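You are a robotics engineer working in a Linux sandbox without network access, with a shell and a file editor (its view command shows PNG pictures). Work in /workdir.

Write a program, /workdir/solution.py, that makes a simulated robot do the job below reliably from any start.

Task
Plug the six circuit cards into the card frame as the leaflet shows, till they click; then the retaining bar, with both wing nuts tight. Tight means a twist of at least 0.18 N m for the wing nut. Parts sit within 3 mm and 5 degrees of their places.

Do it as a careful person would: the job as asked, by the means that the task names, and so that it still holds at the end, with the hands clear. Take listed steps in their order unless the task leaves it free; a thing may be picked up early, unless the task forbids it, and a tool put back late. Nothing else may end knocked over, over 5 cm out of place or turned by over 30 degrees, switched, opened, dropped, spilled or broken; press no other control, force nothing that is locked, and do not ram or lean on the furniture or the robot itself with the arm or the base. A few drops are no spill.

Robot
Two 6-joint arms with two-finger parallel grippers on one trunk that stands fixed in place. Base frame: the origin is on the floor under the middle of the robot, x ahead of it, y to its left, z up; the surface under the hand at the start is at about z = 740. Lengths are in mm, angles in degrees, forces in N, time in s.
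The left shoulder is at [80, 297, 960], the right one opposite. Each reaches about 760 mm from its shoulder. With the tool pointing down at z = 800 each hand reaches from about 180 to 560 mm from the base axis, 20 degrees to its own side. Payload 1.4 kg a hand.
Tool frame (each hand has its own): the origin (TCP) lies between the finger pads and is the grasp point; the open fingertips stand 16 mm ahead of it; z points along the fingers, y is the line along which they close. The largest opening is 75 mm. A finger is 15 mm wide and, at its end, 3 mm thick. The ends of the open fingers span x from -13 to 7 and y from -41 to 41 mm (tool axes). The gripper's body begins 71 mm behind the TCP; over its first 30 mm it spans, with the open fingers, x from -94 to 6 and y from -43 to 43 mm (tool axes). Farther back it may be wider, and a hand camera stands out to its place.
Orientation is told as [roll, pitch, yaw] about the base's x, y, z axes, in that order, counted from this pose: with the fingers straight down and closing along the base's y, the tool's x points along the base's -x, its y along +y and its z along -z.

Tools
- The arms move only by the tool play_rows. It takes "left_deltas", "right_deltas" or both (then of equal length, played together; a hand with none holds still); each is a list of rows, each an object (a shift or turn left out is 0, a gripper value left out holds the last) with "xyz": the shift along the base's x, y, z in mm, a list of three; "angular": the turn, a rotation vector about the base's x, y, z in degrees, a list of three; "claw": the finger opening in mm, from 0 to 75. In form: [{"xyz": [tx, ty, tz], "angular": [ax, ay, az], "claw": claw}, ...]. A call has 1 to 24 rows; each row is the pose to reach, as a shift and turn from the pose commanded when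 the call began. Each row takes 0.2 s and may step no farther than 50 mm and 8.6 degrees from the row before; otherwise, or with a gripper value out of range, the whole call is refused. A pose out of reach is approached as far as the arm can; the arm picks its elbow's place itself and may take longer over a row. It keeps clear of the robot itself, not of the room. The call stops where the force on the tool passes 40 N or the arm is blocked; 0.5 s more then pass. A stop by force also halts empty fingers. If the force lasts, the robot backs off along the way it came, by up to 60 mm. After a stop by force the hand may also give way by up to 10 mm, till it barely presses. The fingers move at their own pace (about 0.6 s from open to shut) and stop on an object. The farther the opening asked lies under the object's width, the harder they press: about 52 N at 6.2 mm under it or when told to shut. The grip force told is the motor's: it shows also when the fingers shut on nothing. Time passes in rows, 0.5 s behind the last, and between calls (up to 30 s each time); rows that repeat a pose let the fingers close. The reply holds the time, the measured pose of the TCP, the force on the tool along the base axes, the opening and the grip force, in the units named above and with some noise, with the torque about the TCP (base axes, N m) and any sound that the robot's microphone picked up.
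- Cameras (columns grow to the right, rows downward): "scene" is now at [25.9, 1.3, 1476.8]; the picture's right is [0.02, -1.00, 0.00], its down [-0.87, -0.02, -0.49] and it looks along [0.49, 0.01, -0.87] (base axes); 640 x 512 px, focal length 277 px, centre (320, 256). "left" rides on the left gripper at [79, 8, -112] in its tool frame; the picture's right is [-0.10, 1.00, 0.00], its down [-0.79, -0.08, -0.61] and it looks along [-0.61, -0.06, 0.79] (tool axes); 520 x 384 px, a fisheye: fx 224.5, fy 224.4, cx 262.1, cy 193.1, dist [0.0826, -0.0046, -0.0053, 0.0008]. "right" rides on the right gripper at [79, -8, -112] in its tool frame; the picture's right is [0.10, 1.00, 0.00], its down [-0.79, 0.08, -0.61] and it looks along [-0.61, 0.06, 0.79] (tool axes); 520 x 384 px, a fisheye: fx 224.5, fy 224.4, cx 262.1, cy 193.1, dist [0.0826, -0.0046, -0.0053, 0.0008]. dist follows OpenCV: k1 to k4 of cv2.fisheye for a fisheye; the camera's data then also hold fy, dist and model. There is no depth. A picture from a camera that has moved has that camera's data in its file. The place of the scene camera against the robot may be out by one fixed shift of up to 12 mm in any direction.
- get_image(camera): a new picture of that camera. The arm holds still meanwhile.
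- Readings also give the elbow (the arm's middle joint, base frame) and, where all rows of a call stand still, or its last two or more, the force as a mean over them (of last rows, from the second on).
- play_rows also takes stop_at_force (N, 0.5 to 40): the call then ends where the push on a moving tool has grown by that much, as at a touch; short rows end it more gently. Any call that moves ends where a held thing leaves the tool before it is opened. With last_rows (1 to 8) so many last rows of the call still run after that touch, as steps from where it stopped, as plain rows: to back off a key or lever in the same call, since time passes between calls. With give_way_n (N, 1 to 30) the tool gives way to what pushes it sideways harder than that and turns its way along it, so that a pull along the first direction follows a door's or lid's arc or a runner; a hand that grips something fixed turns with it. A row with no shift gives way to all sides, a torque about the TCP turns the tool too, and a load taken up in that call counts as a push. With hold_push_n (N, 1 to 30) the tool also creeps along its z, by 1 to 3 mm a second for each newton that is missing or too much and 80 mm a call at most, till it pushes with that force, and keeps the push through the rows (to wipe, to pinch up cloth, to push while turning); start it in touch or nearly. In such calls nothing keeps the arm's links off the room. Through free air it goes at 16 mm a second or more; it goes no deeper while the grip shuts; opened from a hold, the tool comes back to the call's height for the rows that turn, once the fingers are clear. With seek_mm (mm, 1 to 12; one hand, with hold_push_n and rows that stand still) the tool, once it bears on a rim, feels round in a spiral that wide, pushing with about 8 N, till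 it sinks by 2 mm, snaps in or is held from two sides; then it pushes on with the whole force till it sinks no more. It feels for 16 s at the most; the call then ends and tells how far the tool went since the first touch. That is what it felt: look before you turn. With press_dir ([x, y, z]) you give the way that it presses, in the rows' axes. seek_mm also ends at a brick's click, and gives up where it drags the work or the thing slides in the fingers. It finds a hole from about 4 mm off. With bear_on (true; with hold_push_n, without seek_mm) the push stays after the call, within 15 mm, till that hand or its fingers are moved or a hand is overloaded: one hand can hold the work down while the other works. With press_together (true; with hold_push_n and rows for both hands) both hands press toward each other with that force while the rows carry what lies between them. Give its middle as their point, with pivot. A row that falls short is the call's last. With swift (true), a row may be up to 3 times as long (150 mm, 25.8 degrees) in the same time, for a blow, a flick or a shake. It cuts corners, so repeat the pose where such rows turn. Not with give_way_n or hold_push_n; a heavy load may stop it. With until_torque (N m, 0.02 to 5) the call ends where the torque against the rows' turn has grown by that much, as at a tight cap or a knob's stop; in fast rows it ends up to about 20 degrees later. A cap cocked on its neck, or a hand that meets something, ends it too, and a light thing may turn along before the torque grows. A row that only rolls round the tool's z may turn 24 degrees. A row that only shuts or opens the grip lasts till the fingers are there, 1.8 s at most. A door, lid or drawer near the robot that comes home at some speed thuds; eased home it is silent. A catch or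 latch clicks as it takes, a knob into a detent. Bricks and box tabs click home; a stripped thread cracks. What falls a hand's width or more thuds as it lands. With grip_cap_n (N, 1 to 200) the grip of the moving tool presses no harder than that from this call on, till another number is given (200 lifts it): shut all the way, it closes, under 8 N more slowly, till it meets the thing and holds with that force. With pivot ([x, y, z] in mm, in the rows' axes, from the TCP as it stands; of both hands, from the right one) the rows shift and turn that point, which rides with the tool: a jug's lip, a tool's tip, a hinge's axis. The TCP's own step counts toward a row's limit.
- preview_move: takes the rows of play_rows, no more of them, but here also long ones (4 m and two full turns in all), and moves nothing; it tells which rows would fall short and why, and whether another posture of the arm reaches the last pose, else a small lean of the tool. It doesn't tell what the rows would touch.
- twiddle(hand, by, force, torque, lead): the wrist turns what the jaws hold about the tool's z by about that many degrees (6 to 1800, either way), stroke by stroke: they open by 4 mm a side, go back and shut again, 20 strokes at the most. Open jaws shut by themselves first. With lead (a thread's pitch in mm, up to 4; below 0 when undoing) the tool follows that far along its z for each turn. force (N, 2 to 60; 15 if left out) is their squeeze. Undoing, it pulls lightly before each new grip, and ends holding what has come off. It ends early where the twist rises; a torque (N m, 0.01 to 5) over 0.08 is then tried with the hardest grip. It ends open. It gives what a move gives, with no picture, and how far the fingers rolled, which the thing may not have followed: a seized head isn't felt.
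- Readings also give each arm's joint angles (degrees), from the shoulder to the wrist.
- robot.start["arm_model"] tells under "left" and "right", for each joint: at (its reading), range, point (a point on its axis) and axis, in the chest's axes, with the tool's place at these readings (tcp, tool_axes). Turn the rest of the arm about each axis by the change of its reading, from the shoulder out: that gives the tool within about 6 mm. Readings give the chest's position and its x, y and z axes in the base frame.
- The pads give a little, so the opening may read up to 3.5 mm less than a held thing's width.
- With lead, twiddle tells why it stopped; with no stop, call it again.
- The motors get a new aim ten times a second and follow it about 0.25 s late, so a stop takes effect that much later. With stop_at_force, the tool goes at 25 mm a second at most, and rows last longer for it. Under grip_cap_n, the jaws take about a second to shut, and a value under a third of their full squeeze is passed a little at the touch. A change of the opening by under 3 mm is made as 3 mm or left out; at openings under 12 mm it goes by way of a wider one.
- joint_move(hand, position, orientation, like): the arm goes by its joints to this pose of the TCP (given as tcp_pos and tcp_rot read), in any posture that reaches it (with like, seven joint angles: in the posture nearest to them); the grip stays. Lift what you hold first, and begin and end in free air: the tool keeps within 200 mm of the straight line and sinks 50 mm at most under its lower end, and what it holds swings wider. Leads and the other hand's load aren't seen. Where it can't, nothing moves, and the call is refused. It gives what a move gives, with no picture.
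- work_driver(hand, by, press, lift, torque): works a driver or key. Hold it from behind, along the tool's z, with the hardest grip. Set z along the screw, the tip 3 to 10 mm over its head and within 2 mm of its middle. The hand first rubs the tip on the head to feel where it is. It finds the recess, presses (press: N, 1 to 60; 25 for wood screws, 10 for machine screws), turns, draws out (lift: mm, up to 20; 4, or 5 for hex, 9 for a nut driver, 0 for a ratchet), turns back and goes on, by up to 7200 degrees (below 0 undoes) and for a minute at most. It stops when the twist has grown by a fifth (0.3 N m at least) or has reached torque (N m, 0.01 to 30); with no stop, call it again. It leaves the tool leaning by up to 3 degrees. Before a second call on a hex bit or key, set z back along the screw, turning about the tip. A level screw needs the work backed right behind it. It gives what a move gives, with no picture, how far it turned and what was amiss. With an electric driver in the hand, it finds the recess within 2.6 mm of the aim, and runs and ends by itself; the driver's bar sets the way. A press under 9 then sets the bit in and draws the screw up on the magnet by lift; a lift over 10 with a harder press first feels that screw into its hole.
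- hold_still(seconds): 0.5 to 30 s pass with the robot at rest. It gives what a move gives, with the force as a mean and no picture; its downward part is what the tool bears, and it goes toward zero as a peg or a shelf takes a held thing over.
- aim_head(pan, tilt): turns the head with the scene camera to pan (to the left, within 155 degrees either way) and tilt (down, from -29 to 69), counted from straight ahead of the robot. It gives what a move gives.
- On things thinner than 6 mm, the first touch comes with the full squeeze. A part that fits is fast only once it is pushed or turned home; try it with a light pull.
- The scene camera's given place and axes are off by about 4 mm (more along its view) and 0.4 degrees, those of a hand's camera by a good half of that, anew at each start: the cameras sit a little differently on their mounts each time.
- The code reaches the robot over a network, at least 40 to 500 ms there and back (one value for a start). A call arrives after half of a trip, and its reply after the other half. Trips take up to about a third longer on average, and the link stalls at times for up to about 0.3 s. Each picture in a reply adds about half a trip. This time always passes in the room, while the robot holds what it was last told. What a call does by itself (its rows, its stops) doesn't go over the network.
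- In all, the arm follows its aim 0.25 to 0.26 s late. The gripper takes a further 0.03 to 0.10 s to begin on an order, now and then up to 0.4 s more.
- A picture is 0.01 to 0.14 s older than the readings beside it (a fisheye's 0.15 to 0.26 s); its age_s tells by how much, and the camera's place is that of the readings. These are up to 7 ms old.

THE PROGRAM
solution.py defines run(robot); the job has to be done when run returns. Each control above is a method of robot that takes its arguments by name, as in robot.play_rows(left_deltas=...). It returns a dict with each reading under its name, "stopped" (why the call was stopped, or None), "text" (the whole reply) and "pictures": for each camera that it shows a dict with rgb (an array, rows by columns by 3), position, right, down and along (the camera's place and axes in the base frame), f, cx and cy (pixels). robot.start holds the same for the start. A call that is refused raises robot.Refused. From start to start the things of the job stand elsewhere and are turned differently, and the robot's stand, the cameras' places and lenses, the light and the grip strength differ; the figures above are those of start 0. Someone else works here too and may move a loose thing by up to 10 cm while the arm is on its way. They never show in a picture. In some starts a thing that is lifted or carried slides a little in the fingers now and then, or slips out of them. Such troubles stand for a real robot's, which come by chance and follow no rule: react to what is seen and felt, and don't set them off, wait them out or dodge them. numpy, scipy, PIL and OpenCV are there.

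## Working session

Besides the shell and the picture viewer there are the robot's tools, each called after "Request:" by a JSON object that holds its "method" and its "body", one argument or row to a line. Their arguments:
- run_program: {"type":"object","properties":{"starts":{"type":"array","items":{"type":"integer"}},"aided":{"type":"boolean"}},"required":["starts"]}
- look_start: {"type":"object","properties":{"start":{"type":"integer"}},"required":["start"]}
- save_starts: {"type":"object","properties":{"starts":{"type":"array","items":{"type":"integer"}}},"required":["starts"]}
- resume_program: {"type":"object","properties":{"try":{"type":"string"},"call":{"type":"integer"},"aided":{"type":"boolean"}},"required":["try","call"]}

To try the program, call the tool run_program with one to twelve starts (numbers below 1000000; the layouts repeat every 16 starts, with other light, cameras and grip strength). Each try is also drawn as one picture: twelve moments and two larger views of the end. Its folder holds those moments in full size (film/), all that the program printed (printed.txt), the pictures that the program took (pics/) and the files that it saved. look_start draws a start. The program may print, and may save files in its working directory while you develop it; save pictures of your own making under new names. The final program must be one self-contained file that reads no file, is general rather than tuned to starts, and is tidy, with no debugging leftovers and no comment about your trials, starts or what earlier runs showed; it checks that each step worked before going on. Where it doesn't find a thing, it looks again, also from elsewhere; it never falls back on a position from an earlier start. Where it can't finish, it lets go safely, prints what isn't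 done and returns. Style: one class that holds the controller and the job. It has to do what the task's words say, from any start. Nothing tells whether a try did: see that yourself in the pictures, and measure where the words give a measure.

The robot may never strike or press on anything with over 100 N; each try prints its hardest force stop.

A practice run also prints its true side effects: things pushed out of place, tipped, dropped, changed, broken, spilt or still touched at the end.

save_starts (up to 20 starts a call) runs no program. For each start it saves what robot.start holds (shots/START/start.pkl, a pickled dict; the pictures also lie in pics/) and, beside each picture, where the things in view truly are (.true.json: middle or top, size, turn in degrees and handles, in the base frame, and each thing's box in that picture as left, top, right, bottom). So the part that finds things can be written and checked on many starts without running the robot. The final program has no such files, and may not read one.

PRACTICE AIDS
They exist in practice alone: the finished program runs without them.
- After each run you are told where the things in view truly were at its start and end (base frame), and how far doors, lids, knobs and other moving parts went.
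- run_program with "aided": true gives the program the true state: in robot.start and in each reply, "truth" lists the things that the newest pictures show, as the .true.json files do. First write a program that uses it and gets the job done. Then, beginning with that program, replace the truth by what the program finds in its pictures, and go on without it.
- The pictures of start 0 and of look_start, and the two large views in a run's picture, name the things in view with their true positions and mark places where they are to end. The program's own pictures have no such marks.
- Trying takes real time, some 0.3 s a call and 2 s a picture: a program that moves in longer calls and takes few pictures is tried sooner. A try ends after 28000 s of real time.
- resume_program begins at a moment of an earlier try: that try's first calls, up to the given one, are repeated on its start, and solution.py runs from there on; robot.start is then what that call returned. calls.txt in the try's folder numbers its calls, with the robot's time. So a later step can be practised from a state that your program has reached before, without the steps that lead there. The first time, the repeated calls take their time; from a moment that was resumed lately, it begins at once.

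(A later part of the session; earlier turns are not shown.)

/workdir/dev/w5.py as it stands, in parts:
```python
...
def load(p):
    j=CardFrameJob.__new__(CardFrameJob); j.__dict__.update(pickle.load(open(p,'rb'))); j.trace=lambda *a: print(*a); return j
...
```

```bash
cd /workdir && cat src/60_survey.py src/65_hold.py src/70_cards.py src/72_bar.py
```

```text
    # -------------------------------------------------------------- finding things

    def overview(self, names=LANDMARKS):
        """Find large things with the head camera, the arms being out of its way."""
        sides = {'frame': 0, 'card board': 230, 'clamp board': -250}
        scores = dict.fromkeys(names, 0.0)
        for pan, tilt in ((0, 60), (20, 55), (-20, 55), (0, 69)):
            self.call('aim_head', pan=pan, tilt=tilt)
            view = view_of(self.call('get_image', camera='scene')['pictures']['scene'])
            for name in [name for name in names if scores[name] < 0.42]:
                model = self.model(name)
                height = 30 if name == 'frame' else BOARD_TOP
                rough = match(view, view.pose, model, flat(430, sides[name], TABLE), height,
                              190, 230, range(0, 360, 12), 5)[0][1]
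                score, where = max((match(view, view.pose, model, rough @ flat(0, 0, 0, flip), height,
                                          190, 25, range(-9, 10, 3), 3.5)[0] for flip in (0, 180)),
                                   key=lambda result: result[0])
                self.trace('overview', name, score, where[:2, 3], yaw_of(where))
                if score > scores[name]:
                    self.relocate(name, where)
                    scores[name] = score
            if min(scores.values()) > 0.42:
                return
        if min(scores.values()) < 0.25:
            raise RuntimeError(f'the {min(scores, key=scores.get)} is not to be seen')

    def vantage(self, hand, spot, yaw, height, least_lean=0):
        """A reachable pose at about this height from which the camera has a spot in view."""
        points, blocks = self.outline(hand), self.obstacles()
        heading = rot_z(yaw)[:, 0]
        inward = -rot_z(bearing_of(hand, spot))[:, 0]
        for back, ahead, lean in sorted(product(range(0, 300, 20), range(0, 130, 20), range(least_lean, 31, 10)),
                                        key=lambda choice: np.dot(choice, (1, 1.1, 3))):
            place = np.array([spot[0] + ahead, spot[1], height]) + back * inward + (30 - 2.0 * lean) * heading
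            view = aim(place, yaw, lean)
            sight_line = np.linspace((view @ self.mount(hand))[:3, 3], spot, 20)[:-1]
            if (room_left(hand, view) > 6 and clearance(hand, points, view, blocks) > 18
                    and distance(sight_line, pose(), self.walls) > 0):
                return view
        return None

    def survey(self):
        """Find the frame and the boards, then look closely with the hands."""
        for hand, arm in self.arms.items():
            self.follow(hand, np.linspace(arm_joints(hand, arm.goal), arm_joints(hand, parking(hand)), 14)[1:])
        self.overview()
        boards = np.array([self.where(name)[:3, 3] for name in LANDMARKS[1:]])
        self.front, self.back, self.side = boards[:, 0].min() - 200, boards[:, 0].mean() + 235, boards[1, 1] - 200
        self.walls = [block(pose(), (self.back, 1200), (-900, 900), (0, TABLE + 270)),
                      block(pose(), (0, 900), (-1000, self.side), (0, TABLE + 110)),
                      block(pose(), (-150, 70), (-110, 110), (0, 1500)),
                      block(pose(), (-150, 155), (-425, 425), (0, 855))]
        self.walls += [block(pose(), (-10, 110), (245 * s, 355 * s), (0, 1000)) for s in (-1, 1)]

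    def inspect(self, hand, name, turn=0.0, height=930.0, spot=(0, 0, 0), lean=0):
        """Look at a large thing from above; if it isn't there, find it again."""
        for other_side in (0, 0, 30, -30, 60):
            place = carry(self.where(name), spot)
            yaw = bearing_of(hand, place) + turn + other_side
            lookout = self.vantage(hand, place, yaw, height, lean)
            if lookout is None:
                continue
            self.travel(hand, lookout)
            view = self.look(hand)
            if name in view.sighted or self.regain(view, name):
                return view
            self.park()
            self.overview([name])
        raise RuntimeError(f'the {name} cannot be made out')

    def regain(self, view, name):
        """Search a picture widely for a large thing that has been moved."""
        model = self.model(name)
        seen = self.scan(view, name, model, 125, range(-42, 43, 6))
        found = fit_edges([(view.beyond, np.eye(4))], model, seen, [10] * 3 + [4] * 3, (12, 6, 3))
        self.trace('regain', name, found)
        if found.quality < 0.6 or found.count < 200:
            return False
        self.relocate(name, self.camera(view) @ found.pose)
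        return self.sight(view, name)

    def face_frame(self):
        """Tell the frame's ends apart: the sockets' dark slits run out toward the red panel."""
        lead = 0.0
        for turn in (0, 50, -50):
            view = self.inspect('left', 'frame', turn)
            model, seen = self.model('frame'), inv(self.camera(view)) @ self.where('frame')
            for x in SLOTS:
                front, rear = (colours_at(view.beyond, model, seen, [(x, s * y, SOCKET_TOP) for y in range(20, 33)])
                               for s in (-1, 1))
                if min(len(front), len(rear)) > 4:
                    lead += np.log((rear[:, 1].mean() + 5) / (front[:, 1].mean() + 5))
            self.trace('facing', lead)
            if abs(lead) > 1.2:
                break
        if lead < 0:
            self.state[STATE['frame'][2]] += 180
            self.unsettle('frame', 1, 0.2)

    def sort_cards(self):
        """Tell which card stands in which holder, and which way it faces."""
        shades, faces = [[] for _ in HOLDERS], [{-1: [], 1: []} for _ in HOLDERS]
        for side in (1, -1):
            board = self.where('card board')
            turn = wrap(yaw_of(board) + 90 * (1 + side) - bearing_of('left', board[:3, 3]))
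            view = self.inspect('left', 'card board', np.clip(turn, -80, 80), 925, (20 * side, -30, 0), 20)
            model = self.model('card board')
            seen = inv(self.camera(view)) @ self.where('card board')
            wood = np.median(colours_at(view.beyond, model, seen, list(product(
                range(-70, 71, 10), (-140, -35, -25, 90, 130), [BOARD_TOP]))), 0)
            view.beyond.image = view.image * (COLOURS['wood'][:3] / wood).astype(np.float32)
            for k, (x, y) in enumerate(HOLDERS):
                shades[k] += list(colours_at(view.beyond, model, seen, list(product(
                    [x + 6 * side], y + np.arange(-20, 21, 2), [BOARD_TOP + 72]))))
                faces[k][side] += list(colours_at(view.beyond, model, seen, list(product(
                    [x + 3 * side], y + np.arange(-30, 31, 1.5), BOARD_TOP + np.arange(30, 46, 1.5)))))
        looks = opponent(np.array([np.median(shade or [COLOURS['unknown'][:3]], 0) for shade in shades]))
        known = opponent(np.array([COLOURS[colour][:3] for colour in LEAFLET]) * (0.66, 0.54, 0.43))
        costs = norm((known[:, None] - looks) * (0.7, 1, 1), axis=2)
        for colour, k in zip(LEAFLET, linear_sum_assignment(costs)[1]):
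            ahead, behind = (studded(faces[k][side]) for side in (1, -1))
            self.trace('card', colour, k, costs[:, k], ahead, behind, len(faces[k][1]), len(faces[k][-1]), np.median(shades[k], 0))
            card = self.parts[colour]
            card.solids, card.plain = card_solids(colour), True
            card.pose = flat(*HOLDERS[k], BOARD_TOP, 0 if ahead > behind else 180) @ CARD_SLOUCH

    # -------------------------------------------------------------- taking hold

    def locate(self, view, name, share=1.0):
        """Follow a resting part in a picture, where at least this share of its least quality shows."""
        part = self.parts[name]
        found = self.refit(view, name, part.at_rest)
        if found.quality < share * part.least_quality:
            raise LookupError(f'the {name} is not where it was')
        if found.quality > part.good_quality - 0.25:
            part.pose = found.pose

    def track(self, view, name, sure=True):
        """Follow a held part, which may slide or swing in the fingers."""
        part = self.parts[name]
        pads = inv(part.pose) @ pose((0, 0, 10))
        swings = [turned(np.eye(4), swing * pads[:3, 1], pads[:3, 3]) for swing in (-6, -3, 3, 6)]
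        tight = [0.5, 0.3, 0.3, 0.3, 0.4, 0.3] if sure else [1.5, 1, 1, 0.7, 1.5, 0.7]
        found = self.refit(view, name, spread_about(pads, tight), (3, 3), [] if sure else swings[1:3])
        if found.quality < part.good_quality:
            moved = self.refit(view, name, spread_about(pads, [3, 1, 3, 1, 5, 1]), (5, 3), swings)
            found = moved if moved.quality > found.quality + 0.06 else found
        if found.quality > part.good_quality - 0.25:
            part.pose = found.pose

    def take(self, hand, name, grip, rise):
        """Grip a resting part, with the tool at `grip` in its frame, and lift it."""
        part, arm = self.parts[name], self.arms[hand]

        def wanted():
            return self.where(name) @ grip

        self.grip(hand, part.opening)
        self.travel(hand, raised(wanted(), 25))
        self.locate(self.look(hand), name)
        self.home_in(hand, wanted, lambda: self.locate(self.look(hand), name, 0.65), [(0, 0, 10)], part.leeway)
        if part.settle:
            self.glide(hand, raised(arm.goal, wanted()[2, 3] - self.tool(hand)[2, 3] - part.settle))
            self.grip(hand, 0, 6)
            self.trace('width0', arm.opening)
        self.trace('at', step_of(inv(wanted()) @ self.tool(hand)))
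        if arm.opening > part.width - 4:
            self.grip(hand, 0, part.squeeze)
        self.trace('width', arm.opening)
        if abs(arm.opening - part.width) > 4:
            self.grip(hand, part.opening)
            self.glide(hand, raised(arm.goal, 25))
            raise LookupError(f'the {name} is not between the fingers')
        part.origin = Bag(support=part.on, pose=part.pose, grip=grip)
        self.attach(name, hand)
        part.pose = before = squared(part.pose, part.axis)
        self.glide(hand, raised(arm.goal, rise), 6)
        self.unsettle(part.origin.support, 1.5, 0.5)
        self.track(self.look(hand), name, sure=False)
        self.trace('in hand', step_of(self.parts[name].pose @ inv(before)))

    def steer(self, name, place, points, within, height, mark='frame'):
        """Bring a held part to `place()`, judged by some of its points; says whether it got there."""
        part = self.parts[name]
        hand = part.on

        def wanted():
            return place() @ inv(part.pose)

        def above():
            return raised(wanted(), height + (20 if room_left(hand, raised(wanted(), height + 20)) > 5 else 5))

        def look():
            view = self.look(hand)
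            self.track(view, name)
            if mark and mark not in view.sighted and not self.regain(view, mark):
                self.inspect(hand, mark, height=980)
                self.travel(hand, above())

        self.travel(hand, above())
        look()
        return self.home_in(hand, wanted, look, carry(part.pose, points), within, height)

    def lower(self, name, place, step=3.0):
        """Move a held part straight to a place; returns how far above it the part stays."""
        hand = self.parts[name].on
        self.glide(hand, place @ inv(self.parts[name].pose), step)
        self.trace('lowered', step_of(inv(place) @ self.where(name)), self.reply.get(hand + '_contact_force'))
        return self.where(name)[2, 3] - place[2, 3]

    def feel_in(self, name, place, points):
        """Lower a held part into a place; if it lands on the rim, wipe it to and fro till it drops in."""
        way, lead = unit(np.cross(self.tool(self.parts[name].on)[:3, 1], (0, 0, 1))), 0

        def miss():
            return carry(self.where(name), points) - carry(place, points)

        def sunk():
            return miss()[:, 2].max() < 5.5

        self.lower(name, place, 2)
        for side in (1, -1):
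            while not sunk() and side * lead < 15 and side * miss().mean(0) @ way < 3:
                lead += 3 * side
                self.lower(name, shifted(place, lead * way), 1.5)
        if lead and sunk():
            self.lower(name, place)
        return sunk()

    def thread(self, name, place, holes):
        """Bring a held part's holes down over the studs' tips."""
        hand = self.parts[name].on
        for attempt in range(4):
            aside = self.random.normal(0, 0.3 * attempt, 3) * (1, 1, 0)
            self.steer(name, lambda: shifted(place(STUD_TOP + 2.5), aside), holes, (1.0, 2), 10)
            if self.feel_in(name, shifted(place(STUD_TOP - 8.8), aside), holes):
                self.track(self.look(hand), name)
                miss = carry(inv(place(STUD_TOP)) @ self.where(name), holes) - holes
                self.trace('holes', miss)
                if miss[:, 2].max() < -3.3 and norm(miss[:, :2], axis=1).max() < 4.5:
                    return
            self.glide(hand, raised(self.tool(hand), 20))
        raise RuntimeError(f'the {name} does not go over the stud')

    def let_go(self, name, support, where=None):
        part, hand = self.parts[name], self.parts[name].on
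        self.attach(name, support, where)
        self.grip(hand, part.opening)
        self.glide(hand, raised(self.arms[hand].goal, 25), 8)

    def set_down(self, name, support, target, grip):
        """Put a part, held by `grip`, down so that it rests at `target` in its support's frame."""
        part = self.parts[name]
        tool = target @ inv(squared(inv(grip), part.axis))
        corners = np.vstack([solid.corners for solid in part.solids])

        def place(height):
            sunk = carry(target, corners)[:, 2].min() - carry(tool @ part.pose, corners)[:, 2].min()
            return self.where(support) @ raised(tool @ part.pose, sunk + height)

        self.steer(name, lambda: place(4), [(0, 0, 0)], (5, 1.5), 12, None)
        self.lower(name, place(-0.5), 2)
        self.let_go(name, support)

    # -------------------------------------------------------------- the cards

    def slot(self, colour, height=CARD_HOME):
        return self.where('frame') @ pose((SLOTS[LEAFLET.index(colour)], 0, height))

    def card_move(self, colour):
        """The best hand and grip for a card, and the holder where it must be gripped anew, if any."""
        ways = list(product(SIDE, (0, 180), range(-10, 46, 5)))
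        grips = [pinch((0, 0, 71.5), yaw, lean, 5.5) for _, yaw, lean in ways]
        blocks, board = self.obstacles(but=[colour]), self.where('card board')

        def costs(where, rise):
            return np.array([awkwardness(hand, where @ grip, rise, CARD_OPENING, blocks) + abs(lean) / 20
                             + (hand == 'right') + self.whim() for (hand, _, lean), grip in zip(ways, grips)])

        take = costs(self.where(colour), 30)
        put = costs(self.slot(colour), 62) + [2 * (room_left(hand, self.slot(colour, 125) @ grip) < 2)
                                              for (hand, _, _), grip in zip(ways, grips)]
        options, detour = [(take + put, None)], max(9 - 3 * self.setbacks, 3)
        others = [part.pose[:2, 3] for name, part in self.riders('card board').items() if name != colour]
        for place, yaw in product(HOLDERS, (0, 180)):
            if all(norm(other - place) > 20 for other in others):
                there = costs(board @ flat(*place, BOARD_TOP, yaw), 34)
                options.append((take + there + (there + put).min() + detour, flat(*place, BOARD_TOP, yaw)))
        totals, holder = min(options, key=lambda option: option[0].min())
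        self.trace('grip', colour, totals.min(), ways[totals.argmin()], None if holder is None else (holder[:2, 3], yaw_of(holder)))
        if totals.min() > IMPOSSIBLE:
            raise RuntimeError(f'the {colour} card is out of reach')
        return ways[totals.argmin()][0], grips[totals.argmin()], holder

    def shelve(self, colour, holder):
        """Stand the held card in a holder of the card board."""
        hand, tab = self.parts[colour].on, [(0, -32, 0), (0, 16, 0)]

        def place(height):
            return raised(self.where('card board') @ holder, height)

        self.steer(colour, lambda: place(19), tab, (1.0, 1.5), 9, 'card board')
        if self.feel_in(colour, place(6.5), tab):
            self.lower(colour, place(-2))
            self.unsettle('card board', 2, 0.5)
            self.track(self.look(hand), colour, sure=False)
            self.trace('shelved', step_of(inv(place(0)) @ self.where(colour)))
            if (np.abs(carry(inv(place(CARD_TAB)) @ self.where(colour), (0, 0, CARD_TAB))) < (3, 5, 4)).all():
                return self.let_go(colour, 'card board', place(0) @ CARD_SLOUCH)
        self.glide(hand, raised(self.tool(hand), 25))
        raise RuntimeError(f'the {colour} card does not go into a holder')

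    def plug_card(self, colour):
        """Take a card to its slot, or to a holder on the way; says whether it is home."""
        card = self.parts[colour]
        if card.on not in SIDE:
            hand, grip, card.stopover = self.card_move(colour)
            self.take(hand, colour, grip, 30)
        if card.stopover is not None:
            self.shelve(colour, card.stopover)
            return False
        hand, corners = card.on, [(0, -38, CARD_TAB), (0, 38, CARD_TAB)]
        self.steer(colour, lambda: self.slot(colour, GUIDE_TOP - 3), corners, (1.3, 3), 10)
        if self.lower(colour, self.slot(colour, GUIDE_TOP - 21)) < 10 and self.lower(colour, self.slot(colour)) < 24:
            for force in (20, 27):
                pushed = self.press(hand, (0, 0, -force), rows=8)
                self.trace('pushed', pushed.clicked, self.reply.get(hand + '_contact_force'))
                self.press(hand, (0, 0, 0), (0, 0, 0 if pushed.stopped else -force))
                self.track(self.look(hand), colour)
                proud = self.where(colour)[2, 3] - self.slot(colour)[2, 3]
                self.trace('end', step_of(inv(self.slot(colour)) @ self.where(colour)))
                if proud < (3.0 if pushed.clicked else 0.8):
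                    self.let_go(colour, 'frame', self.slot(colour))
                    return True
                if proud > 12:
                    break
        self.glide(hand, raised(self.tool(hand), TABLE + GUIDE_TOP + 12 - self.where(colour)[2, 3]), 3)
        raise RuntimeError(f'the {colour} card does not go home')

    # -------------------------------------------------------------- the bar

    def bar_grip(self):
        """The hand, grip and way round that reach both the bar and the studs best."""
        options, blocks = [], self.obstacles(but=['bar'])
        for hand, yaw, flip, lean in product(SIDE, (0, 180), (0, 180), range(0, 46, 5)):
            grip = pinch((36 if yaw else -36, 0, BAR_THICKNESS / 2), yaw, lean, 7)
            take, put = self.where('bar') @ grip, self.where('frame') @ flat(0, 0, POST_TOP, flip) @ grip
            cost = sum(awkwardness(hand, tool, 35, BAR_OPENING, blocks) for tool in (take, put))
            options.append((cost + lean / 10 + self.whim(), hand, grip, flip))
        cost, *best = min(options, key=lambda option: option[0])
        self.trace('grip bar', cost, best[0], tilt_of(best[1]), best[2])
        if cost > IMPOSSIBLE:
            raise RuntimeError('the bar is out of reach')
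        return best

    def lay_bar(self, name):
        """Lay the bar over the studs, down onto both posts."""
        bar = self.parts[name]
        if bar.on not in SIDE:
            hand, grip, bar.flip = self.bar_grip()
            self.locate(self.inspect(hand, bar.on, spot=bar.pose[:3, 3]), name)
            self.take(hand, name, grip, 30)
        hand, holes = bar.on, [(x, 0, 0) for x in STUDS]

        def place(height):
            return self.where('frame') @ flat(0, 0, height, bar.flip)

        self.thread(name, place, holes)
        for depth in (1, 7):
            self.lower(name, place(POST_TOP - depth), 2)
            self.track(self.look(hand), name)
            miss = carry(inv(place(POST_TOP)) @ self.where(name), holes) - holes
            self.trace('end', miss)
            if np.abs(miss).max() < 3.5:
                self.let_go(name, 'frame', place(POST_TOP))
                return True
        self.lower(name, place(STUD_TOP + 10))
        raise RuntimeError('the bar does not come down on the posts')
```

```bash
cd /workdir && cat src/74_nuts.py src/76_screw.py src/80_job.py
```

```text
    # -------------------------------------------------------------- finding and standing the nuts

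    def nut_places(self, view, middle, half):
        """Places round `middle` where a picture shows something like a lying or standing nut."""
        camera, bare = self.camera(view), Bag(**{**vars(view.beyond), 'free': view.beyond.free.copy()})
        for name in LANDMARKS:
            solids = [s for s in self.bodies[name] if s.edges and s.colour != 'wood'] + self.load_of(name)
            if name != 'clamp board':
                hide(bare, solids, inv(camera) @ self.where(name), 2)
        rests = [rest for rest in nut_rests() if round(tilt_of(rest)) in (0, 90) and rest[2, 3] < 9]
        places = likely_places(bare, camera, model_of(nut_solids(), 1.3), rests,
                               np.r_[middle[:2], TABLE + 14], half)
        self.trace('places', [(round(s, 2), p[:2].round()) for s, p in places[:4]])
        known = [self.where(name)[:2, 3] for name in NUTS if name in self.parts]
        return [(score, place) for score, place in places
                if score > 0.17 and self.front < place[0] < self.back - 50 and place[1] > self.side
                and all(norm(place[:2] - other) > 22 for other in known)]

    def nearest_board(self, place):
        return min(LANDMARKS[1:], key=lambda board: norm(self.where(board)[:2, 3] - place[:2]))

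    def nearest_hand(self, place):
        return min(SIDE, key=lambda hand: range_of(hand, place) + 60 * SIDE[hand])

    def study(self, name, place):
        """Make out from two sides how a nut lies at a place; says whether one is there."""
        hand, support = self.nearest_hand(place), self.nearest_board(place)
        spot, views, blanks = carry(inv(self.where(support)), place) * (1, 1, 0), [], 0
        self.grip(hand, NUT_OPENING)
        for turn in (-45, 45, 90, -90, 0):
            place = carry(self.where(support), spot)
            lookout = self.vantage(hand, place, bearing_of(hand, place) + turn, 805)
            if lookout is None or len(views) == 2 or blanks == 2:
                continue
            self.travel(hand, lookout)
            self.parts.pop(name, None)
            view = self.look(hand)
            places = self.nut_places(view, carry(self.where(support), spot), 45)
            if not places:
                blanks += 1
                continue
            if not views:
                spot = carry(inv(self.where(support)), places[0][1]) * (1, 1, 0)
            views.append((view.beyond, inv(self.where(support)) @ self.camera(view)))
        if not views:
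            return False
        score, found = best_rest(views, model_of(nut_solids(), 1.3), nut_rests(), spot)
        self.trace('study', name, score, found, tilt_of(found.pose), found.pose[:3, 3])
        if score < 0.23 or found.quality < 0.48:
            return False
        level = inv(found.pose) @ pose(carry(found.pose, NUT_MIDDLE))
        self.parts[name] = Bag(solids=nut_solids(), on=support, pose=found.pose, plain=False, spacing=1.3,
                               least_quality=0.42, good_quality=0.59, axis=0, width=31.8, opening=NUT_OPENING,
                               leeway=(2.0, 2.4), settle=1.5, squeeze=25,
                               at_rest=spread_about(level, [2, 2, 0.3, 1, 1, 3]))
        return True

    def find_nut(self, name, near=None):
        """Search near a place, then round the clamp board, then round the other things.

        The other nut is noted too if it shows, so that the hands keep clear of it.
        """
        rounds = [[('clamp board', (0, y, 0)) for y in (-125, 0, 115)],
                  [('frame', (x, y, 0)) for x, y in ((-150, 0), (0, 110), (150, 0), (0, -110))],
                  [('card board', (0, y, 0)) for y in (-125, 115)]]
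        if near is not None:
            mark = min(LANDMARKS, key=lambda mark: norm(self.where(mark)[:2, 3] - near[:2]))
            rounds.insert(0, [(mark, carry(inv(self.where(mark)), near) * (1, 1, 0))])
        for lookouts in rounds:
            places, tried = [], []
            for mark, spot in lookouts:
                view = self.inspect(self.nearest_hand(carry(self.where(mark), spot)), mark, 0, 900, spot)
                places += [(score, mark, carry(inv(self.where(mark)), place))
                           for score, place in self.nut_places(view, carry(self.where(mark), spot), 200)]
            for score, mark, spot in sorted(places, key=lambda place: -place[0]):
                place = carry(self.where(mark), spot)
                missing = [nut for nut in (name, *NUTS) if nut not in self.parts and (nut == name or score > 0.27)]
                if missing and len(tried) < 5 and all(norm(place - other) > 25 for other in tried):
                    tried.append(place)
                    self.study(missing[0], place)
            if name in self.parts:
                return
        raise RuntimeError(f'the {name} is not to be seen')

    def tip_grips(self, hand, name, where, leans=range(-35, 46, 5)):
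        """The ways to take a nut at `where` by its wing tips, as (cost, grip), best first."""
        points, blocks = gripper_skin(hand, NUT_OPENING), self.obstacles(but=[name])
        grips = []
        for side, lean in product((1, -1), leans):
            across = side * where[:3, 0]
            yaw, slant = np.degrees([np.arctan2(-across[0], across[1]), np.arcsin(across[2])])
            for share in (1, 0.5) if abs(slant) > 8 else (0,):
                turn = rot_z(yaw) @ rot_x(share * slant) @ rot_y(-lean) @ DOWN
                tool = pose(carry(where, NUT_WINGS), turn) @ pose((-0.7, 0, 4 - FINGERTIP))
                room = min(room_left(hand, tool), room_left(hand, raised(tool, 30)))
                lifts = [] if room < 3 else np.arange(-3, 5.1, 0.5)
                lift = next((z for z in lifts if clearance(hand, points, raised(tool, z), blocks) > 1.2), None)
                hold = 0 if lift is None else purchase(inv(raised(tool, lift)) @ where)
                if hold > 0:
                    cost = (5 * max(0.7 - hold, 0) + abs(slant) * (1 - share) / 10 + max(12 - room, 0) / 3
                            + abs(lean) / 60 + self.whim())
                    grips.append((cost, inv(where) @ raised(tool, lift)))
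        return sorted(grips, key=lambda grip: grip[0])

    def free_spots(self, name):
        """Places on the clamp board or the table with room for a nut."""
        blocks, board = self.obstacles(but=[name]), inv(self.where('clamp board'))
        halo = np.vstack([ring(0, 0, 4, radius, 12) for radius in (8, 16, 24)])
        spots = []
        for x, y in product(np.arange(self.front + 115, 600, 30), range(-450, 451, 30)):
            on_board = (np.abs(carry(board, (x, y, 0))[:2]) < (62, 132)).all()
            spot = np.array([x, y, TABLE + BOARD_TOP * on_board])
            if distance(halo, pose(spot), blocks) > 3.5:
                spots.append(spot)
        return spots

    def set_down_plan(self, name, hand, grip, tilt, fits):
        """A free place, as (cost, pose), where a nut held by `grip` can rest at about this tilt."""
        held = squared(inv(grip), 0)
        miss, lean = lean_for(grip, tilt)
        if miss > 17:
            return None
        rest = resting(nut_solids(), (aim((0, 0, 0), 0, lean) @ held)[:3, :3])
        here, options = self.where(name)[:3, 3], []
        for spot, turn in product(self.free_spots(name), range(-90, 91, 15)):
            where = flat(*spot, bearing_of(hand, spot) + turn) @ rest
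            room = room_left(hand, raised(where @ inv(held), 25))
            if room > 5:
                options.append((miss / 8 + max(18 - room, 0) / 6 + norm(spot - here) / 200
                                + (spot[2] < TABLE + 1) + self.whim(), where))
        points, blocks = gripper_skin(hand, NUT_OPENING), self.obstacles(but=[name])
        return next((option for option in sorted(options, key=lambda option: option[0])[:400]
                     if clearance(hand, points, option[1] @ inv(held), blocks) > 0.5
                     and fits(option[1])), None)

    def next_move(self, name, reaches):
        """What to do with a nut that is bound for a stud.

        It goes there at once if a hand can hold it upright over the stud. Otherwise it is stood
        where a hand can take it so, stood anywhere, or laid ready for being stood up.
        """
        nut = self.parts[name]

        def onto_stud(hand, grip):
            miss, lean = lean_for(grip, 0)
            costs = reaches.get((hand, lean))
            if miss < 6 and costs is not None and costs.min() < 8:
                return costs.min(), aim((0, 0, 0), HEADINGS[costs.argmin()], lean)

        def fits(where):
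            return any(onto_stud(hand, grip) for hand, lean in reaches
                       for _, grip in self.tip_grips(hand, name, where, [lean]))

        def ready(hand, where):
            return any(lean_for(grip, 0)[0] < 17 for _, grip in self.tip_grips(hand, name, where, (-35, -30, 40, 45)))

        holds = [(0, nut.on, inv(nut.pose))] if nut.on in SIDE else sorted(
            ((cost, hand, grip) for hand in SIDE for cost, grip in self.tip_grips(hand, name, self.where(name))),
            key=lambda hold: hold[0])
        firmest = max((purchase(inv(grip)) for _, _, grip in holds), default=0)
        holds = [hold for hold in holds if purchase(inv(hold[2])) >= min(firmest, 0.4)]
        for stage in (onto_stud,
                      lambda hand, grip: self.set_down_plan(name, hand, grip, 0, fits),
                      lambda hand, grip: self.set_down_plan(name, hand, grip, 0, lambda where: True),
                      lambda hand, grip: self.set_down_plan(name, hand, grip, 90, lambda where: ready(hand, where))):
            moves = []
            for cost, hand, grip in holds:
                plan = (len(moves) < 3 or stage is onto_stud) and stage(hand, grip)
                if plan:
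                    moves.append(Bag(cost=cost + plan[0], hand=hand, grip=grip, target=plan[1],
                                     onto_stud=stage is onto_stud))
            if moves:
                return min(moves, key=lambda move: move.cost)
        raise RuntimeError(f'the {name} lies out of reach')


    # -------------------------------------------------------------- working at the studs

    def on_stud(self, x, height, heading, lean):
        """The tool's pose round a nut that is at this height on a stud."""
        wings = carry(self.where('frame'), np.add((x, 0, height), NUT_WINGS))
        return pinch(wings, heading, lean, 7.5) @ pose((0.8, 0, 0))

    def reaches(self, x):
        """For each hand and lean, how awkward the hand is at a stud of the full frame, by heading."""
        frame, reaches = self.where('frame'), {}
        blocks = self.obstacles(but=NUTS) + [block(frame, (-128, 128), (-9, 9), (0, NUT_SEAT)),
                                             block(frame, (-96, 96), (-38, 38), (0, CARD_HOME + CARD_TOP))]
        for hand, lean in product(SIDE, range(0, 46, 5)):
            turns = wrap(HEADINGS - bearing_of(hand, carry(frame, (x, 0, 0))))
            costs = np.abs(turns) / 120 + lean / 20 + [
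                awkwardness(hand, self.on_stud(x, NUT_SEAT, heading, lean), 22, NUT_OPENING, blocks)
                for heading in HEADINGS]
            if costs.min() < IMPOSSIBLE:
                reaches[hand, lean] = costs
        return reaches

    def stroke_plan(self, reaches):
        """The hand, lean, first heading and sweep of the best strokes at a stud."""
        plans = [Bag(cost=costs[np.arange(k - sweep // 10, k + 1)].max() + 3 * (sweep == 90) + self.whim(),
                     hand=hand, lean=lean, first=HEADINGS[k], sweep=sweep)
                 for ((hand, lean), costs), sweep, k in product(reaches.items(), (90, 180), range(len(HEADINGS)))]
        return min(plans, key=lambda plan: plan.cost, default=Bag(cost=IMPOSSIBLE))

    def draw_frame(self, x, reaches):
        """Draw the frame a little way by one post, half lifting it, toward the middle of the bench."""
        (hand, lean), costs = min(reaches.items(), key=lambda reach: reach[1].min())

        def wanted():
            return self.on_stud(x, POST_TOP - 24, HEADINGS[costs.argmin()], lean)

        self.grip(hand, NUT_OPENING)
        self.travel(hand, raised(wanted(), 45))
        self.look(hand)
        self.home_in(hand, wanted, lambda: self.look(hand), [(0, 0, 10)], (2.0, 3.0), 20)
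        self.grip(hand, 0)
        start = self.tool(hand)
        way = unit((BENCH_MIDDLE - start[:3, 3]) * (1, 1, 0))
        force = 3 * way + (0, 0, 10)
        self.press(hand, force)
        for lead in range(10, 101, 5):
            self.follow(hand, [arm_joints(hand, shifted(start, lead * way))], [force])
            self.trace('drawn', lead, self.tool(hand)[:3, 3] - start[:3, 3], self.reply.get(hand + '_contact_force'))
            if (self.tool(hand) - start)[:3, 3] @ way > FRAME_DRAW or self.arms[hand].adrift:
                break
        moved = (self.tool(hand) - start)[:3, 3] * (1, 1, 0)
        self.follow(hand, [arm_joints(hand, shifted(start, moved))] * 5, np.linspace(force, 0, 5))
        self.grip(hand, NUT_OPENING)
        self.glide(hand, raised(self.arms[hand].goal, 45), 8)
        self.relocate('frame', shifted(self.where('frame'), moved))
        self.inspect(hand, 'frame')

    def bring_studs_in_reach(self):
        for x in STUDS:
            reaches = self.reaches(x)
            self.trace('stud', x, self.stroke_plan(reaches))
            if reaches and self.stroke_plan(reaches).cost > 9.5:
                return self.draw_frame(x, reaches)

    def twist(self, hand):
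        """The clockwise torque about the vertical, by the reading and by how far the joints trail."""
        arm = self.arms[hand]
        jacobian = arm_jacobian(hand, arm.joints)
        jacobian[:3] = np.degrees(jacobian[:3]) / 1000
        lag = np.degrees(jacobian.T / JOINT_STIFFNESS[:, None])
        likely = np.diag(np.square([1.5, 1.5, 2.0, 0.04, 0.04, 0.6]))
        noise = np.diag(np.square([0.15, 0.4, 0.5, 0.5, 0.25, 0.2]))
        wrench = likely @ lag.T @ np.linalg.solve(lag @ likely @ lag.T + noise, arm.target - arm.joints)
        self.trace('twist', -wrench[5], arm.torque[2], arm.opening)
        return (arm.torque[2] - wrench[5]) / 2

    def watch_nut(self, hand, name):
        """Look at a nut on a stud and correct its turn; returns the height at which it shows."""
        nut, view = self.parts[name], self.look(hand)
        found = self.refit(view, name, [0.5, 0.5, 1.0, 0.5, 0.5, 4], (4, 3))
        if found.quality < nut.good_quality:
            turns = [flat(0, 0, 0, turn) for turn in range(-75, 91, 15) if turn]
            other = self.refit(view, name, [0.5, 0.5, 1.5, 0.5, 0.5, 90], (4, 3), turns)
            found = other if other.quality > found.quality + 0.06 else found
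        self.trace('nut', found, found.pose[:3, 3], nut.pose[2, 3], yaw_of(self.where('frame') @ found.pose))
        turn = yaw_of(inv(nut.pose) @ found.pose)
        if abs(turn) > 6:
            nut.pose = nut.pose @ flat(0, 0, 0, turn)
        return found.pose[2, 3]

    def screw(self, name, x, plan):
        """Turn a nut down its stud, gripping it by the wing tips or the hub; says whether it ends tight."""
        hand, nut = plan.hand, self.parts[name]
        heading, twists, total = plan.first, [0.05], 0.0

        def tool(heading):
            return self.on_stud(x, nut.pose[2, 3], heading, plan.lean)

        def start():
            return min(plan.first + 8 - (plan.first + 8 - yaw_of(self.where(name))) % 90, plan.first + 2)

        def by_tips():
            return abs(wrap(start() - yaw_of(self.where(name)), 180)) > 45

        def swing(start, end, step, height):
            headings = np.linspace(start, end, int(abs(end - start) / step) + 2)[1:]
            self.follow(hand, [arm_joints(hand, raised(tool(h), height)) for h in headings])

        self.grip(hand, NUT_OPENING)
        self.travel(hand, raised(tool(heading), 22))
        self.watch_nut(hand, name)
        while total < self.limit:
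            if start() - heading > 30:
                swing(heading, start() - 15, 8, 6)
            self.home_in(hand, lambda: tool(start()), lambda: by_tips() and self.watch_nut(hand, name),
                         [(0, -15, 9), (0, 15, 9)], (2.3, 2.0), 5)
            heading, end = start(), plan.first - (plan.sweep if by_tips() else 90)
            width = self.grip(hand, 0)
            self.trace('GRIP', by_tips(), width, heading - plan.first, total, step_of(inv(tool(heading)) @ self.tool(hand)))
            if width < 8:
                self.grip(hand, NUT_OPENING)
                raise LookupError(f'the {name} is not on its stud')
            before, extra = self.tool(hand), 0.0
            while heading > end + 1 and extra < TIGHT:
                free_run = (nut.pose[2, 3] - NUT_SEAT - 0.2) / PITCH * 360 + yaw_of(self.tool(hand) @ inv(before))
                step = min(heading - end, max(free_run, 20) if extra < 0.09 else 5)
                swing(heading, heading - step, 7, -1.5)
                heading -= step
                twists.append(self.twist(hand))
                extra = twists[-1] - np.median(twists)
            turn = wrap(yaw_of(self.tool(hand) @ inv(before)) + 90) - 90
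            total -= turn
            nut.pose = nut.pose @ flat(0, 0, max(turn * PITCH / 360, NUT_SEAT - nut.pose[2, 3]), turn)
            self.grip(hand, NUT_OPENING)
            if extra >= TIGHT and self.watch_nut(hand, name) < NUT_SEAT + 1.8:
                self.trace('TIGHT', total, extra)
                self.glide(hand, raised(self.arms[hand].goal, 22), 8)
                return True
        return self.limit < 3000

    def fasten(self, name):
        """Bring a wing nut a step nearer to its stud, or screw it on; says whether it is tight."""
        x = STUDS[NUTS.index(name)]
        if name not in self.parts:
            self.find_nut(name)
        nut, reaches = self.parts[name], self.reaches(x)
        plan = self.stroke_plan(reaches)
        self.trace('plan', plan)
        if plan.cost >= IMPOSSIBLE:
            raise RuntimeError('a stud is out of reach')
        if nut.on != 'frame':
            move = self.next_move(name, reaches)
            self.trace('MOVE', move.hand, move.onto_stud, move.cost, move.target[:3, 3], tilt_of(move.target), arm_joints(move.hand, self.where(name) @ move.grip).round())
            if not move.onto_stud:
                support = self.nearest_board(move.target[:3, 3])
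                move.target = inv(self.where(support)) @ move.target
            if nut.on not in SIDE:
                self.take(move.hand, name, move.grip, 25)
            if not move.onto_stud:
                self.set_down(name, support, move.target, move.grip)
                place = self.where(name)[:3, 3]
                if not self.study(name, place):
                    self.find_nut(name, place)
                return False

            def place(height):
                return flat(*carry(self.where('frame'), (x, 0, height)), yaw_of(move.target @ nut.pose))

            self.thread(name, place, [(0, 0, 0)])
            self.let_go(name, 'frame', place(NUT_LOOSE))
        return self.screw(name, x, plan)

    # -------------------------------------------------------------- the job

    def recover(self, name):
        """Find a part again that is not where it was believed to be."""
        if name not in self.parts:
            return
        part, place = self.parts[name], self.where(name)[:3, 3]
        if name in NUTS:
            del self.parts[name]
            return self.find_nut(name, place)
        if part.on in SIDE:
            raise SystemError('no recovery yet')
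        self.inspect(self.busy, part.on, spot=part.pose[:3, 3])

    def put_back(self, name):
        """Return a held part to where it was taken from."""
        if name in self.parts and self.parts[name].on in SIDE:
            origin = self.parts[name].origin
            self.trace('PUT BACK')
            if name in LEAFLET and origin.support == 'card board' and tilt_of(origin.pose) < 20:
                self.shelve(name, flat(*origin.pose[:2, 3], BOARD_TOP, yaw_of(origin.pose)))
            else:
                self.set_down(name, origin.support, origin.pose, origin.grip)

    def persist(self, step, name):
        """Repeat a step till its part is in place, finding the part again or taking it anew as needed."""
        self.setbacks, remedy = 0, None
        for _ in range(14):
            if self.setbacks > 5:
                break
            try:
                if remedy:
                    remedy(name)
                remedy = None
                if step(name):
                    return
            except LookupError as trouble:
                self.trace('LOST', repr(trouble))
                remedy = self.recover
            except RuntimeError as trouble:
                self.trace('SETBACK', repr(trouble))
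                self.setbacks += 1
                if remedy != self.recover:
                    remedy = None if self.setbacks % 2 else self.put_back
        raise RuntimeError(f'the {name} will not go in its place')

    def work(self):
        steps = ([(self.plug_card, colour) for colour in LEAFLET] + [(self.lay_bar, 'bar')]
                 + [(self.fasten, nut) for nut in NUTS])
        self.survey()
        self.inspect('right', 'frame')
        self.face_frame()
        self.bring_studs_in_reach()
        self.sort_cards()
        while steps:
            self.save('before ' + steps[0][1])
            self.persist(*steps[0])
            steps.pop(0)
        self.park()
```

```bash
cd /workdir && cat dev/dbg.py dev/xall.py dev/x41.py dev/mk.sh dev/s.sh dev/t.sh dev/ed.py dev/q1.py dev/v3.py; ls dev; ls
```

```text
import pickle, time, os
np.set_printoptions(precision=2, suppress=True, linewidth=220)
T0 = time.time()
class Dev(CardFrameJob):
    def __init__(self, robot, load=None):
        if load:
            if isinstance(load, str): load = [load]
            self.__dict__.update(min((pickle.load(open(l, 'rb')) for l in load), key=lambda d: abs(d['now'] - robot.start['time']))); self.robot = robot
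            self.log = open('trace.txt', 'w'); self.snaps = []
            return
        self.log = open('trace.txt', 'w'); self.n = 0; self.pic = 0; self.now = robot.start['time']; self.snaps = []
        super().__init__(robot)
    def save(self, tag):
        self.trace('SAVE', tag, self.n, 'wall %.0f cpu %.0f' % (time.time() - T0, time.process_time()))
        pickle.dump({k: v for k, v in vars(self).items() if k not in ('robot', 'log', 'snaps', 'reply')}, open(f'{tag}.pkl', 'wb'))
    def call(self, name, **k):
        self.n += 1
        if self.now > globals().get('CAP', 2500): raise TimeoutError('cap')
        r = super().call(name, **k); self.now = r.get('time', self.now); self.reply = r
        if name == 'get_image': self.pic = self.n; self.trace('PIC', k['camera'])
        if name == 'preview_move': return r
        if r.get('stopped'): self.trace('STOPPED', r['stopped'])
        for line in r['text'].split('\n'):
            if not line.startswith(('left_', 'right_', 'time', 'chest', 'head', 'picture')) and 'joints allow' not in line and 'taken' not in line and 'stops so far' not in line and line.strip(): self.trace('TEXT', line[:300])
        return r
    def look(self, hand):
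        v = super().look(hand); self.snap(hand)
        for t in self.reply.get('truth', []):
            key = t['name'] + (str(t.get('id', '')) if 'nut' in t['name'] else ''); seen = self.__dict__.setdefault('truths', {})
            now = (*t['centre'], t.get('yaw', 0), t.get('tilt', 0))
            if not any(np.abs(np.subtract(now, old)).max() < 2.5 for old in seen.get(key, [])[-2 if 'nut' in key else -1:]):
                if key in seen: self.trace('TRUTH', t['name'], now)
                seen.setdefault(key, []).append(now)
        return v
    def snap(self, hand):
        import copy
        self.snaps.append(dict(n=self.pic, hand=hand, state=self.state.copy(), doubt=self.doubt.copy(), walls=self.walls,
            arms={h: copy.deepcopy(vars(a)) for h, a in self.arms.items()}, parts={k: copy.deepcopy({a: b for a, b in vars(p).items() if a != 'solids'}) for k, p in self.parts.items()}))
    def trace(self, *things):
        out = []
        for t in things:
            if isinstance(t, Bag) and hasattr(t, 'quality'): out.append('q%.2f n%d' % (t.quality, t.count))
            elif isinstance(t, float): out.append('%.2f' % t)
            elif isinstance(t, np.ndarray): out.append(' '.join(str(t).split()))
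            else: out.append(str(t))
        print('%d %.0fs' % (self.n, self.now), *out, file=self.log, flush=True)
    def dump(self):
        pickle.dump(self.snaps, open('snaps.pkl', 'wb'))
def run(robot):
    job = Dev(robot, globals().get('LOAD'))
    try:
        main(job)
    except Exception:
        import traceback; traceback.print_exc(); print(traceback.format_exc(), file=job.log, flush=True)
    finally:
        job.trace('END wall %.0f cpu %.0f' % (time.time() - T0, time.process_time())); job.dump()
def main(j):
    j.work(); print('ALL DONE')
import glob
LOAD=glob.glob('/workdir/runs/034_start89/before first wing nut.pkl')+glob.glob('/workdir/runs/034_start92/before second wing nut.pkl')
CAP=1000
def main(j):
    j.limit=150
    for n,p in j.parts.items():
        if n in NUTS: vars(p).update(good_quality=0.59,settle=1.5,squeeze=25)
    for n in (NUTS if NUTS[0] not in j.parts else NUTS[1:]): j.save('before '+n); j.persist(j.fasten,n)
    j.park(); print('ALL DONE')
#!/bin/bash
cd /workdir; cat src/[0-8]*.py dev/dbg.py dev/$1.py > solution.py; python3 -c "import ast;ast.parse(open('solution.py').read())"
#!/bin/bash
# usage: s.sh RUN : setbacks per start
for d in /workdir/runs/$1*; do echo "== $(basename $d) $(grep -h 'END wall' $d/trace.txt) tight: $(grep -h TIGHT $d/trace.txt | awk '{printf "%d/%s ",$4,$5}')"; grep -hE "LOST|SETBACK|PUT BACK|STOPPED|regain|thud|crack|cut$|refus" $d/trace.txt | cut -c1-${W:-120} | uniq -f2 | head -${N:-8}; done
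#!/bin/bash
# usage: t.sh RUN [extra exclude regex]
grep -vE "PIC|route -?0.0|sight c|${2:-zzzz}" /workdir/runs/$1*/trace.txt -h | cut -c1-${W:-170}
def sub(f,a,b):
    f='/workdir/src/'+[x for x in __import__('os').listdir('/workdir/src') if x.startswith(f)][0]
    s=open(f).read(); assert s.count(a)==1,(f,a,s.count(a)); open(f,'w').write(s.replace(a,b))
exec(open('/workdir/dev/rp.py').read())
import functools
@functools.lru_cache(None)
def _run(run):
    d,P=pics_of(run); return P,{s['n']:s for s in pickle.load(open(d+'/snaps.pkl','rb'))}
def rep(run,n):
    P,S=_run(run); s=copy.deepcopy(S[n])
    j=CardFrameJob.__new__(CardFrameJob); j.random=np.random.default_rng(0)
    j.state,j.doubt,j.walls=s['state'],s['doubt'],s['walls']; j.arms={h:Bag(**a) for h,a in s['arms'].items()}
    j.bodies=BODIES
    j.parts={k:Bag(**p,solids=bar_solids() if k=='bar' else nut_solids() if 'nut' in k else card_solids(k if p['plain'] else 'unknown')) for k,p in s['parts'].items()}
    v=view_of(picture(P[n])); v.hand=s['hand']; v.sighted=set(); j.screen(v)
    return j,v
BODIES={'frame':frame_solids(),'card board':card_board_solids(),'clamp board':clamp_board_solids()}
def looks(run): return sorted(_run(run)[1])
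def lines(run): return [l.split() for l in open(glob.glob(f'/workdir/runs/{run}*')[0]+'/trace.txt')]
RUNS=['033_start75','033_start78','033_start69','033_start71','030_start48','030_start50']
exec(open('/workdir/dev/q1.py').read())
def showl(items,sc=1.5,cols=2,crop=(0,0,520,384)):
    ims=[]
    for run,n,name in items:
        j,v=rep(run,n)
        m=j.model(name) if name in LANDMARKS else model_of(j.parts[name].solids,2.0)
        ims.append(overlay(v,[(m,inv(j.camera(v))@j.where(name))],sc,crop))
    sheet(ims,cols)
base.py
body.py
body2.py
body3.py
body4.py
body5.py
c1.py
c2.py
c3.py
dbg.py
e1.py
e2.py
e3.py
e4.py
e40.py
e41.py
e42.py
e5.py
ed.py
f1.py
f2.py
f3.py
g0.py
g1.py
k1.py
kin.py
kin0.py
lay.py
lib.py
mk.sh
mont.py
nutdata.py
o1.py
o2.py
off.py
q1.py
q2.py
q3.py
q4.py
q5.py
q6.py
q7.py
q8.py
rp.py
s.sh
s1.py
t.sh
truth.py
v1.py
v2.py
v3.py
w1.py
w2.py
w3.py
w4.py
w5.py
w6.py
x1.py
x10.py
x11.py
x2.py
x3.py
x4.py
x41.py
x5.py
x6.py
x7.py
x8.py
x9.py
xall.py
xnuts.py
xshort.py
dev
pics
runs
shots
solution.py
src
start0
tmp
```

```bash
cd /workdir && cat dev/rp.py dev/w5.py dev/x11.py; tail -40 runs/037_start101/trace.txt | cut -c1-200; ls runs/037_start101 runs/037_start101/film
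```

```text
"""Replay helper: rebuild job state and view for each look of a run."""
exec(open('/workdir/dev/lib.py').read())
import os, copy
_src=''.join(open(f).read() for f in sorted(glob.glob('/workdir/src/[5-8]*.py')))
exec(_src)
def pics_of(run):
    d=glob.glob(f'/workdir/runs/{run}*')[0]
    ns=[int(l.split()[0]) for l in open(d+'/trace.txt') if ' PIC ' in l]
    fs=[f for f in sorted(glob.glob(d+'/pics/*.png'),key=lambda f:int(os.path.basename(f).split('_')[0])) if not os.path.basename(f).startswith('000')]
    return d,dict(zip(ns,fs[-len(ns):]))
def picture(f):
    j=json.load(open(f[:-4]+'.json')); j['rgb']=cv2.imread(f)[...,::-1]; return j
def replay(run,n):
    d,P=pics_of(run)
    s=[s for s in pickle.load(open(d+'/snaps.pkl','rb')) if s['n']==n][-1]
    j=CardFrameJob.__new__(CardFrameJob); j.random=np.random.default_rng(0)
    j.state,j.doubt,j.walls=s['state'],s['doubt'],s['walls']; j.arms={h:Bag(**a) for h,a in s['arms'].items()}
    j.bodies={'frame':frame_solids(),'card board':card_board_solids(),'clamp board':clamp_board_solids()}
    j.parts={k:Bag(**p,solids=bar_solids() if k=='bar' else nut_solids() if 'nut' in k else card_solids(k if p['plain'] else 'unknown')) for k,p in s['parts'].items()}
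    v=view_of(picture(P[n])); v.hand=h=s['hand']; v.sighted=set()
    j.screen(v)
    return j,v
def zoom(v,crop,sc,g=0.8):
    im=(255*(np.clip(v.raw,0,255)/255.)**g).astype(np.uint8)[...,::-1]
    im=cv2.resize(im[crop[1]:crop[3],crop[0]:crop[2]],None,fx=sc,fy=sc,interpolation=cv2.INTER_CUBIC)
    return im[::-1,::-1].copy()
exec(open('/workdir/dev/v3.py').read())
def load(p):
    j=CardFrameJob.__new__(CardFrameJob); j.__dict__.update(pickle.load(open(p,'rb'))); j.trace=lambda *a: print(*a); return j
self=j=load('/workdir/runs/037_start101/before second wing nut.pkl'); name=NUTS[1]
where=j.where(name); print(where.round(2), tilt_of(where), j.where('clamp board')[:3,3])
for hand in SIDE:
  points, blocks = gripper_skin(hand, NUT_OPENING), self.obstacles(but=[name])
  for side, lean in product((1, -1), range(-35,46,10)):
    across = side * where[:3, 0]
    yaw, slant = np.degrees([np.arctan2(-across[0], across[1]), np.arcsin(across[2])])
    for share in (1,0.5,0):
        turn = rot_z(yaw) @ rot_x(share * slant) @ rot_y(-lean) @ DOWN
        tool = pose(carry(where, NUT_WINGS), turn) @ pose((-0.7, 0, 4 - FINGERTIP))
        q=arm_joints(hand,tool); jr=min((q-JOINT_LOW).min(),(JOINT_HIGH-q).min())
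        x,y,z=carry(tool,HAND_CORNERS).T
        lift = next((z for z in np.arange(-3,9,0.5) if clearance(hand, points, raised(tool, z), blocks) > 1.2), None)
        if jr>0 and x[z<880].min()>150: print(hand,side,lean,share,'yaw %.0f slant %.0f'%(yaw,slant),'joint room %.0f'%jr,'room %.1f'%room_left(hand,tool),'minx %.0f'%x[z<880].min(),x.argmin(),lift, lift is not None and purchase(inv(raised(tool,lift))@where), carry(tool,points)[:,0].min().round())
def main(j):
    for hand, goal in (('left',aim((200, 480, 1000), 40)),('right',aim((380,-180,950),20))):
        arm=j.arms[hand]
        j.follow(hand, np.linspace(arm_joints(hand, arm.goal), arm_joints(hand, goal), 14)[1:])
    hand='right'; arm=j.arms[hand]; rng=np.random.default_rng(int(j.robot.start['left_tcp_pos'][0]*10)); out=[]
    while len(out)<300:
        p=np.array([330,rng.uniform(-480,130),rng.uniform(750,980)])
        tool=aim(p,bearing_of(hand,p-(90,0,0))+rng.uniform(-95,95),rng.choice([0,0,rng.uniform(-35,45)]))
        ok=[room_left(hand,shifted(tool,(-d,0,0)))>2 for d in range(0,240,10)]
        far=10*(ok.index(False)-1) if False in ok else 230
        if far<60: continue
        rows=[{'xyz':(t[:3,3]-arm.command[:3,3]).tolist(),'angular':vec_of(t[:3,:3]@arm.command[:3,:3].T).tolist()} for t in (tool,shifted(tool,(-far,0,0)))]
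        r=j.robot.preview_move(right_deltas=rows)
        out.append((tool,far,r['text']))
    pickle.dump(out,open('prev.pkl','wb'))
419 881s twist 0.32 0.30 11.50
420 882s twist 0.40 0.35 11.80
421 883s twist 0.44 0.52 11.80
423 884s PIC left
423 884s sight frame q0.65 n1316 [ 0.17 -0.33 0.1 0.32 0.01 -0.24] 2.25
423 884s sight card board q0.65 n976 [-0.45 -8.89 -0.43 -0. 0.04 0.34] 138.01
423 884s sight clamp board q0.73 n633 [ 0.87 0.16 -0.19 0.22 0.03 -0.1 ] 1.91
423 884s TRUTH wing nut (219.0, 122.0, 866.0, 33.0, 0)
423 884s refit first wing nut q0.40 n161 [ 0.12 0.2 -0.18 -0.03 0.04 1.83]
423 884s refit first wing nut q0.61 n158 [-0.17 -0. -0.56 0.12 -0.07 16.47]
423 884s nut q0.61 n158 [-117.89 0.13 116.34] 116.90 -147.97
423 884s TIGHT 2224.12 0.42
424 887s SAVE before second wing nut 424 wall 1004 cpu 39
424 887s plan namespace(cost=np.float64(2.0531452361175466), hand='right', lean=5, first=np.int64(130), sweep=180)
424 887s SETBACK RuntimeError('the second wing nut lies out of reach')
424 887s plan namespace(cost=np.float64(2.1947583713558814), hand='right', lean=5, first=np.int64(120), sweep=180)
424 887s SETBACK RuntimeError('the second wing nut lies out of reach')
424 887s plan namespace(cost=np.float64(2.8882019266963046), hand='right', lean=10, first=np.int64(130), sweep=180)
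424 887s SETBACK RuntimeError('the second wing nut lies out of reach')
424 887s plan namespace(cost=np.float64(2.285499563150478), hand='right', lean=5, first=np.int64(140), sweep=180)
424 887s SETBACK RuntimeError('the second wing nut lies out of reach')
424 887s plan namespace(cost=np.float64(3.678060223391659), hand='right', lean=10, first=np.int64(130), sweep=180)
424 887s SETBACK RuntimeError('the second wing nut lies out of reach')
424 887s plan namespace(cost=np.float64(2.488880934184917), hand='right', lean=5, first=np.int64(130), sweep=180)
424 887s SETBACK RuntimeError('the second wing nut lies out of reach')
Traceback (most recent call last):
  File "solution.py", line 2131, in run
    main(job)
    ~~~~^^^^^
  File "solution.py", line 2137, in main
    j.work(); print('ALL DONE')
    ~~~~~~^^
  File "solution.py", line 2076, in work
    self.persist(*steps[0])
    ~~~~~~~~~~~~^^^^^^^^^^^
  File "solution.py", line 2064, in persist
    raise RuntimeError(f'the {name} will not go in its place')
RuntimeError: the second wing nut will not go in its place

424 887s END wall 1006 cpu 41
runs/037_start101:
before bar.pkl
before black.pkl
before blue.pkl
before first wing nut.pkl
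before green.pkl
before red.pkl
before second wing nut.pkl
before white.pkl
before yellow.pkl
calls.txt
film
film.png
pics
printed.txt
snaps.pkl
solution.py
trace.txt

runs/037_start101/film:
00_0s.png
01_43s.png
02_69s.png
03_110s.png
04_160s.png
05_229s.png
06_285s.png
07_395s.png
08_547s.png
09_714s.png
10_792s.png
11_887s.png
```

```bash
cd /workdir && python3 dev/w5.py; ls -d runs/*/prev.pkl; python3 - <<'E'
import pickle,glob
for f in glob.glob('/workdir/runs/*/prev.pkl')[:1]:
    d=pickle.load(open(f,'rb'))
    for t,far,txt in d[:6]: print(t[:3,3],far,txt[:500])
E
```

```text
[[   0.78   -0.49    0.4   170.18]
 [   0.47    0.04   -0.88 -153.81]
 [   0.42    0.87    0.26  746.68]
 [   0.      0.      0.      1.  ]] 74.77646381502944 [ 335.65 -164.63  740.  ]
runs/027_start0/prev.pkl
runs/027_start5/prev.pkl
runs/028_start0/prev.pkl
runs/028_start5/prev.pklTraceback (most recent call last):
  File "<stdin>", line 4, in <module>
ValueError: not enough values to unpack (expected 3, got 2)
```

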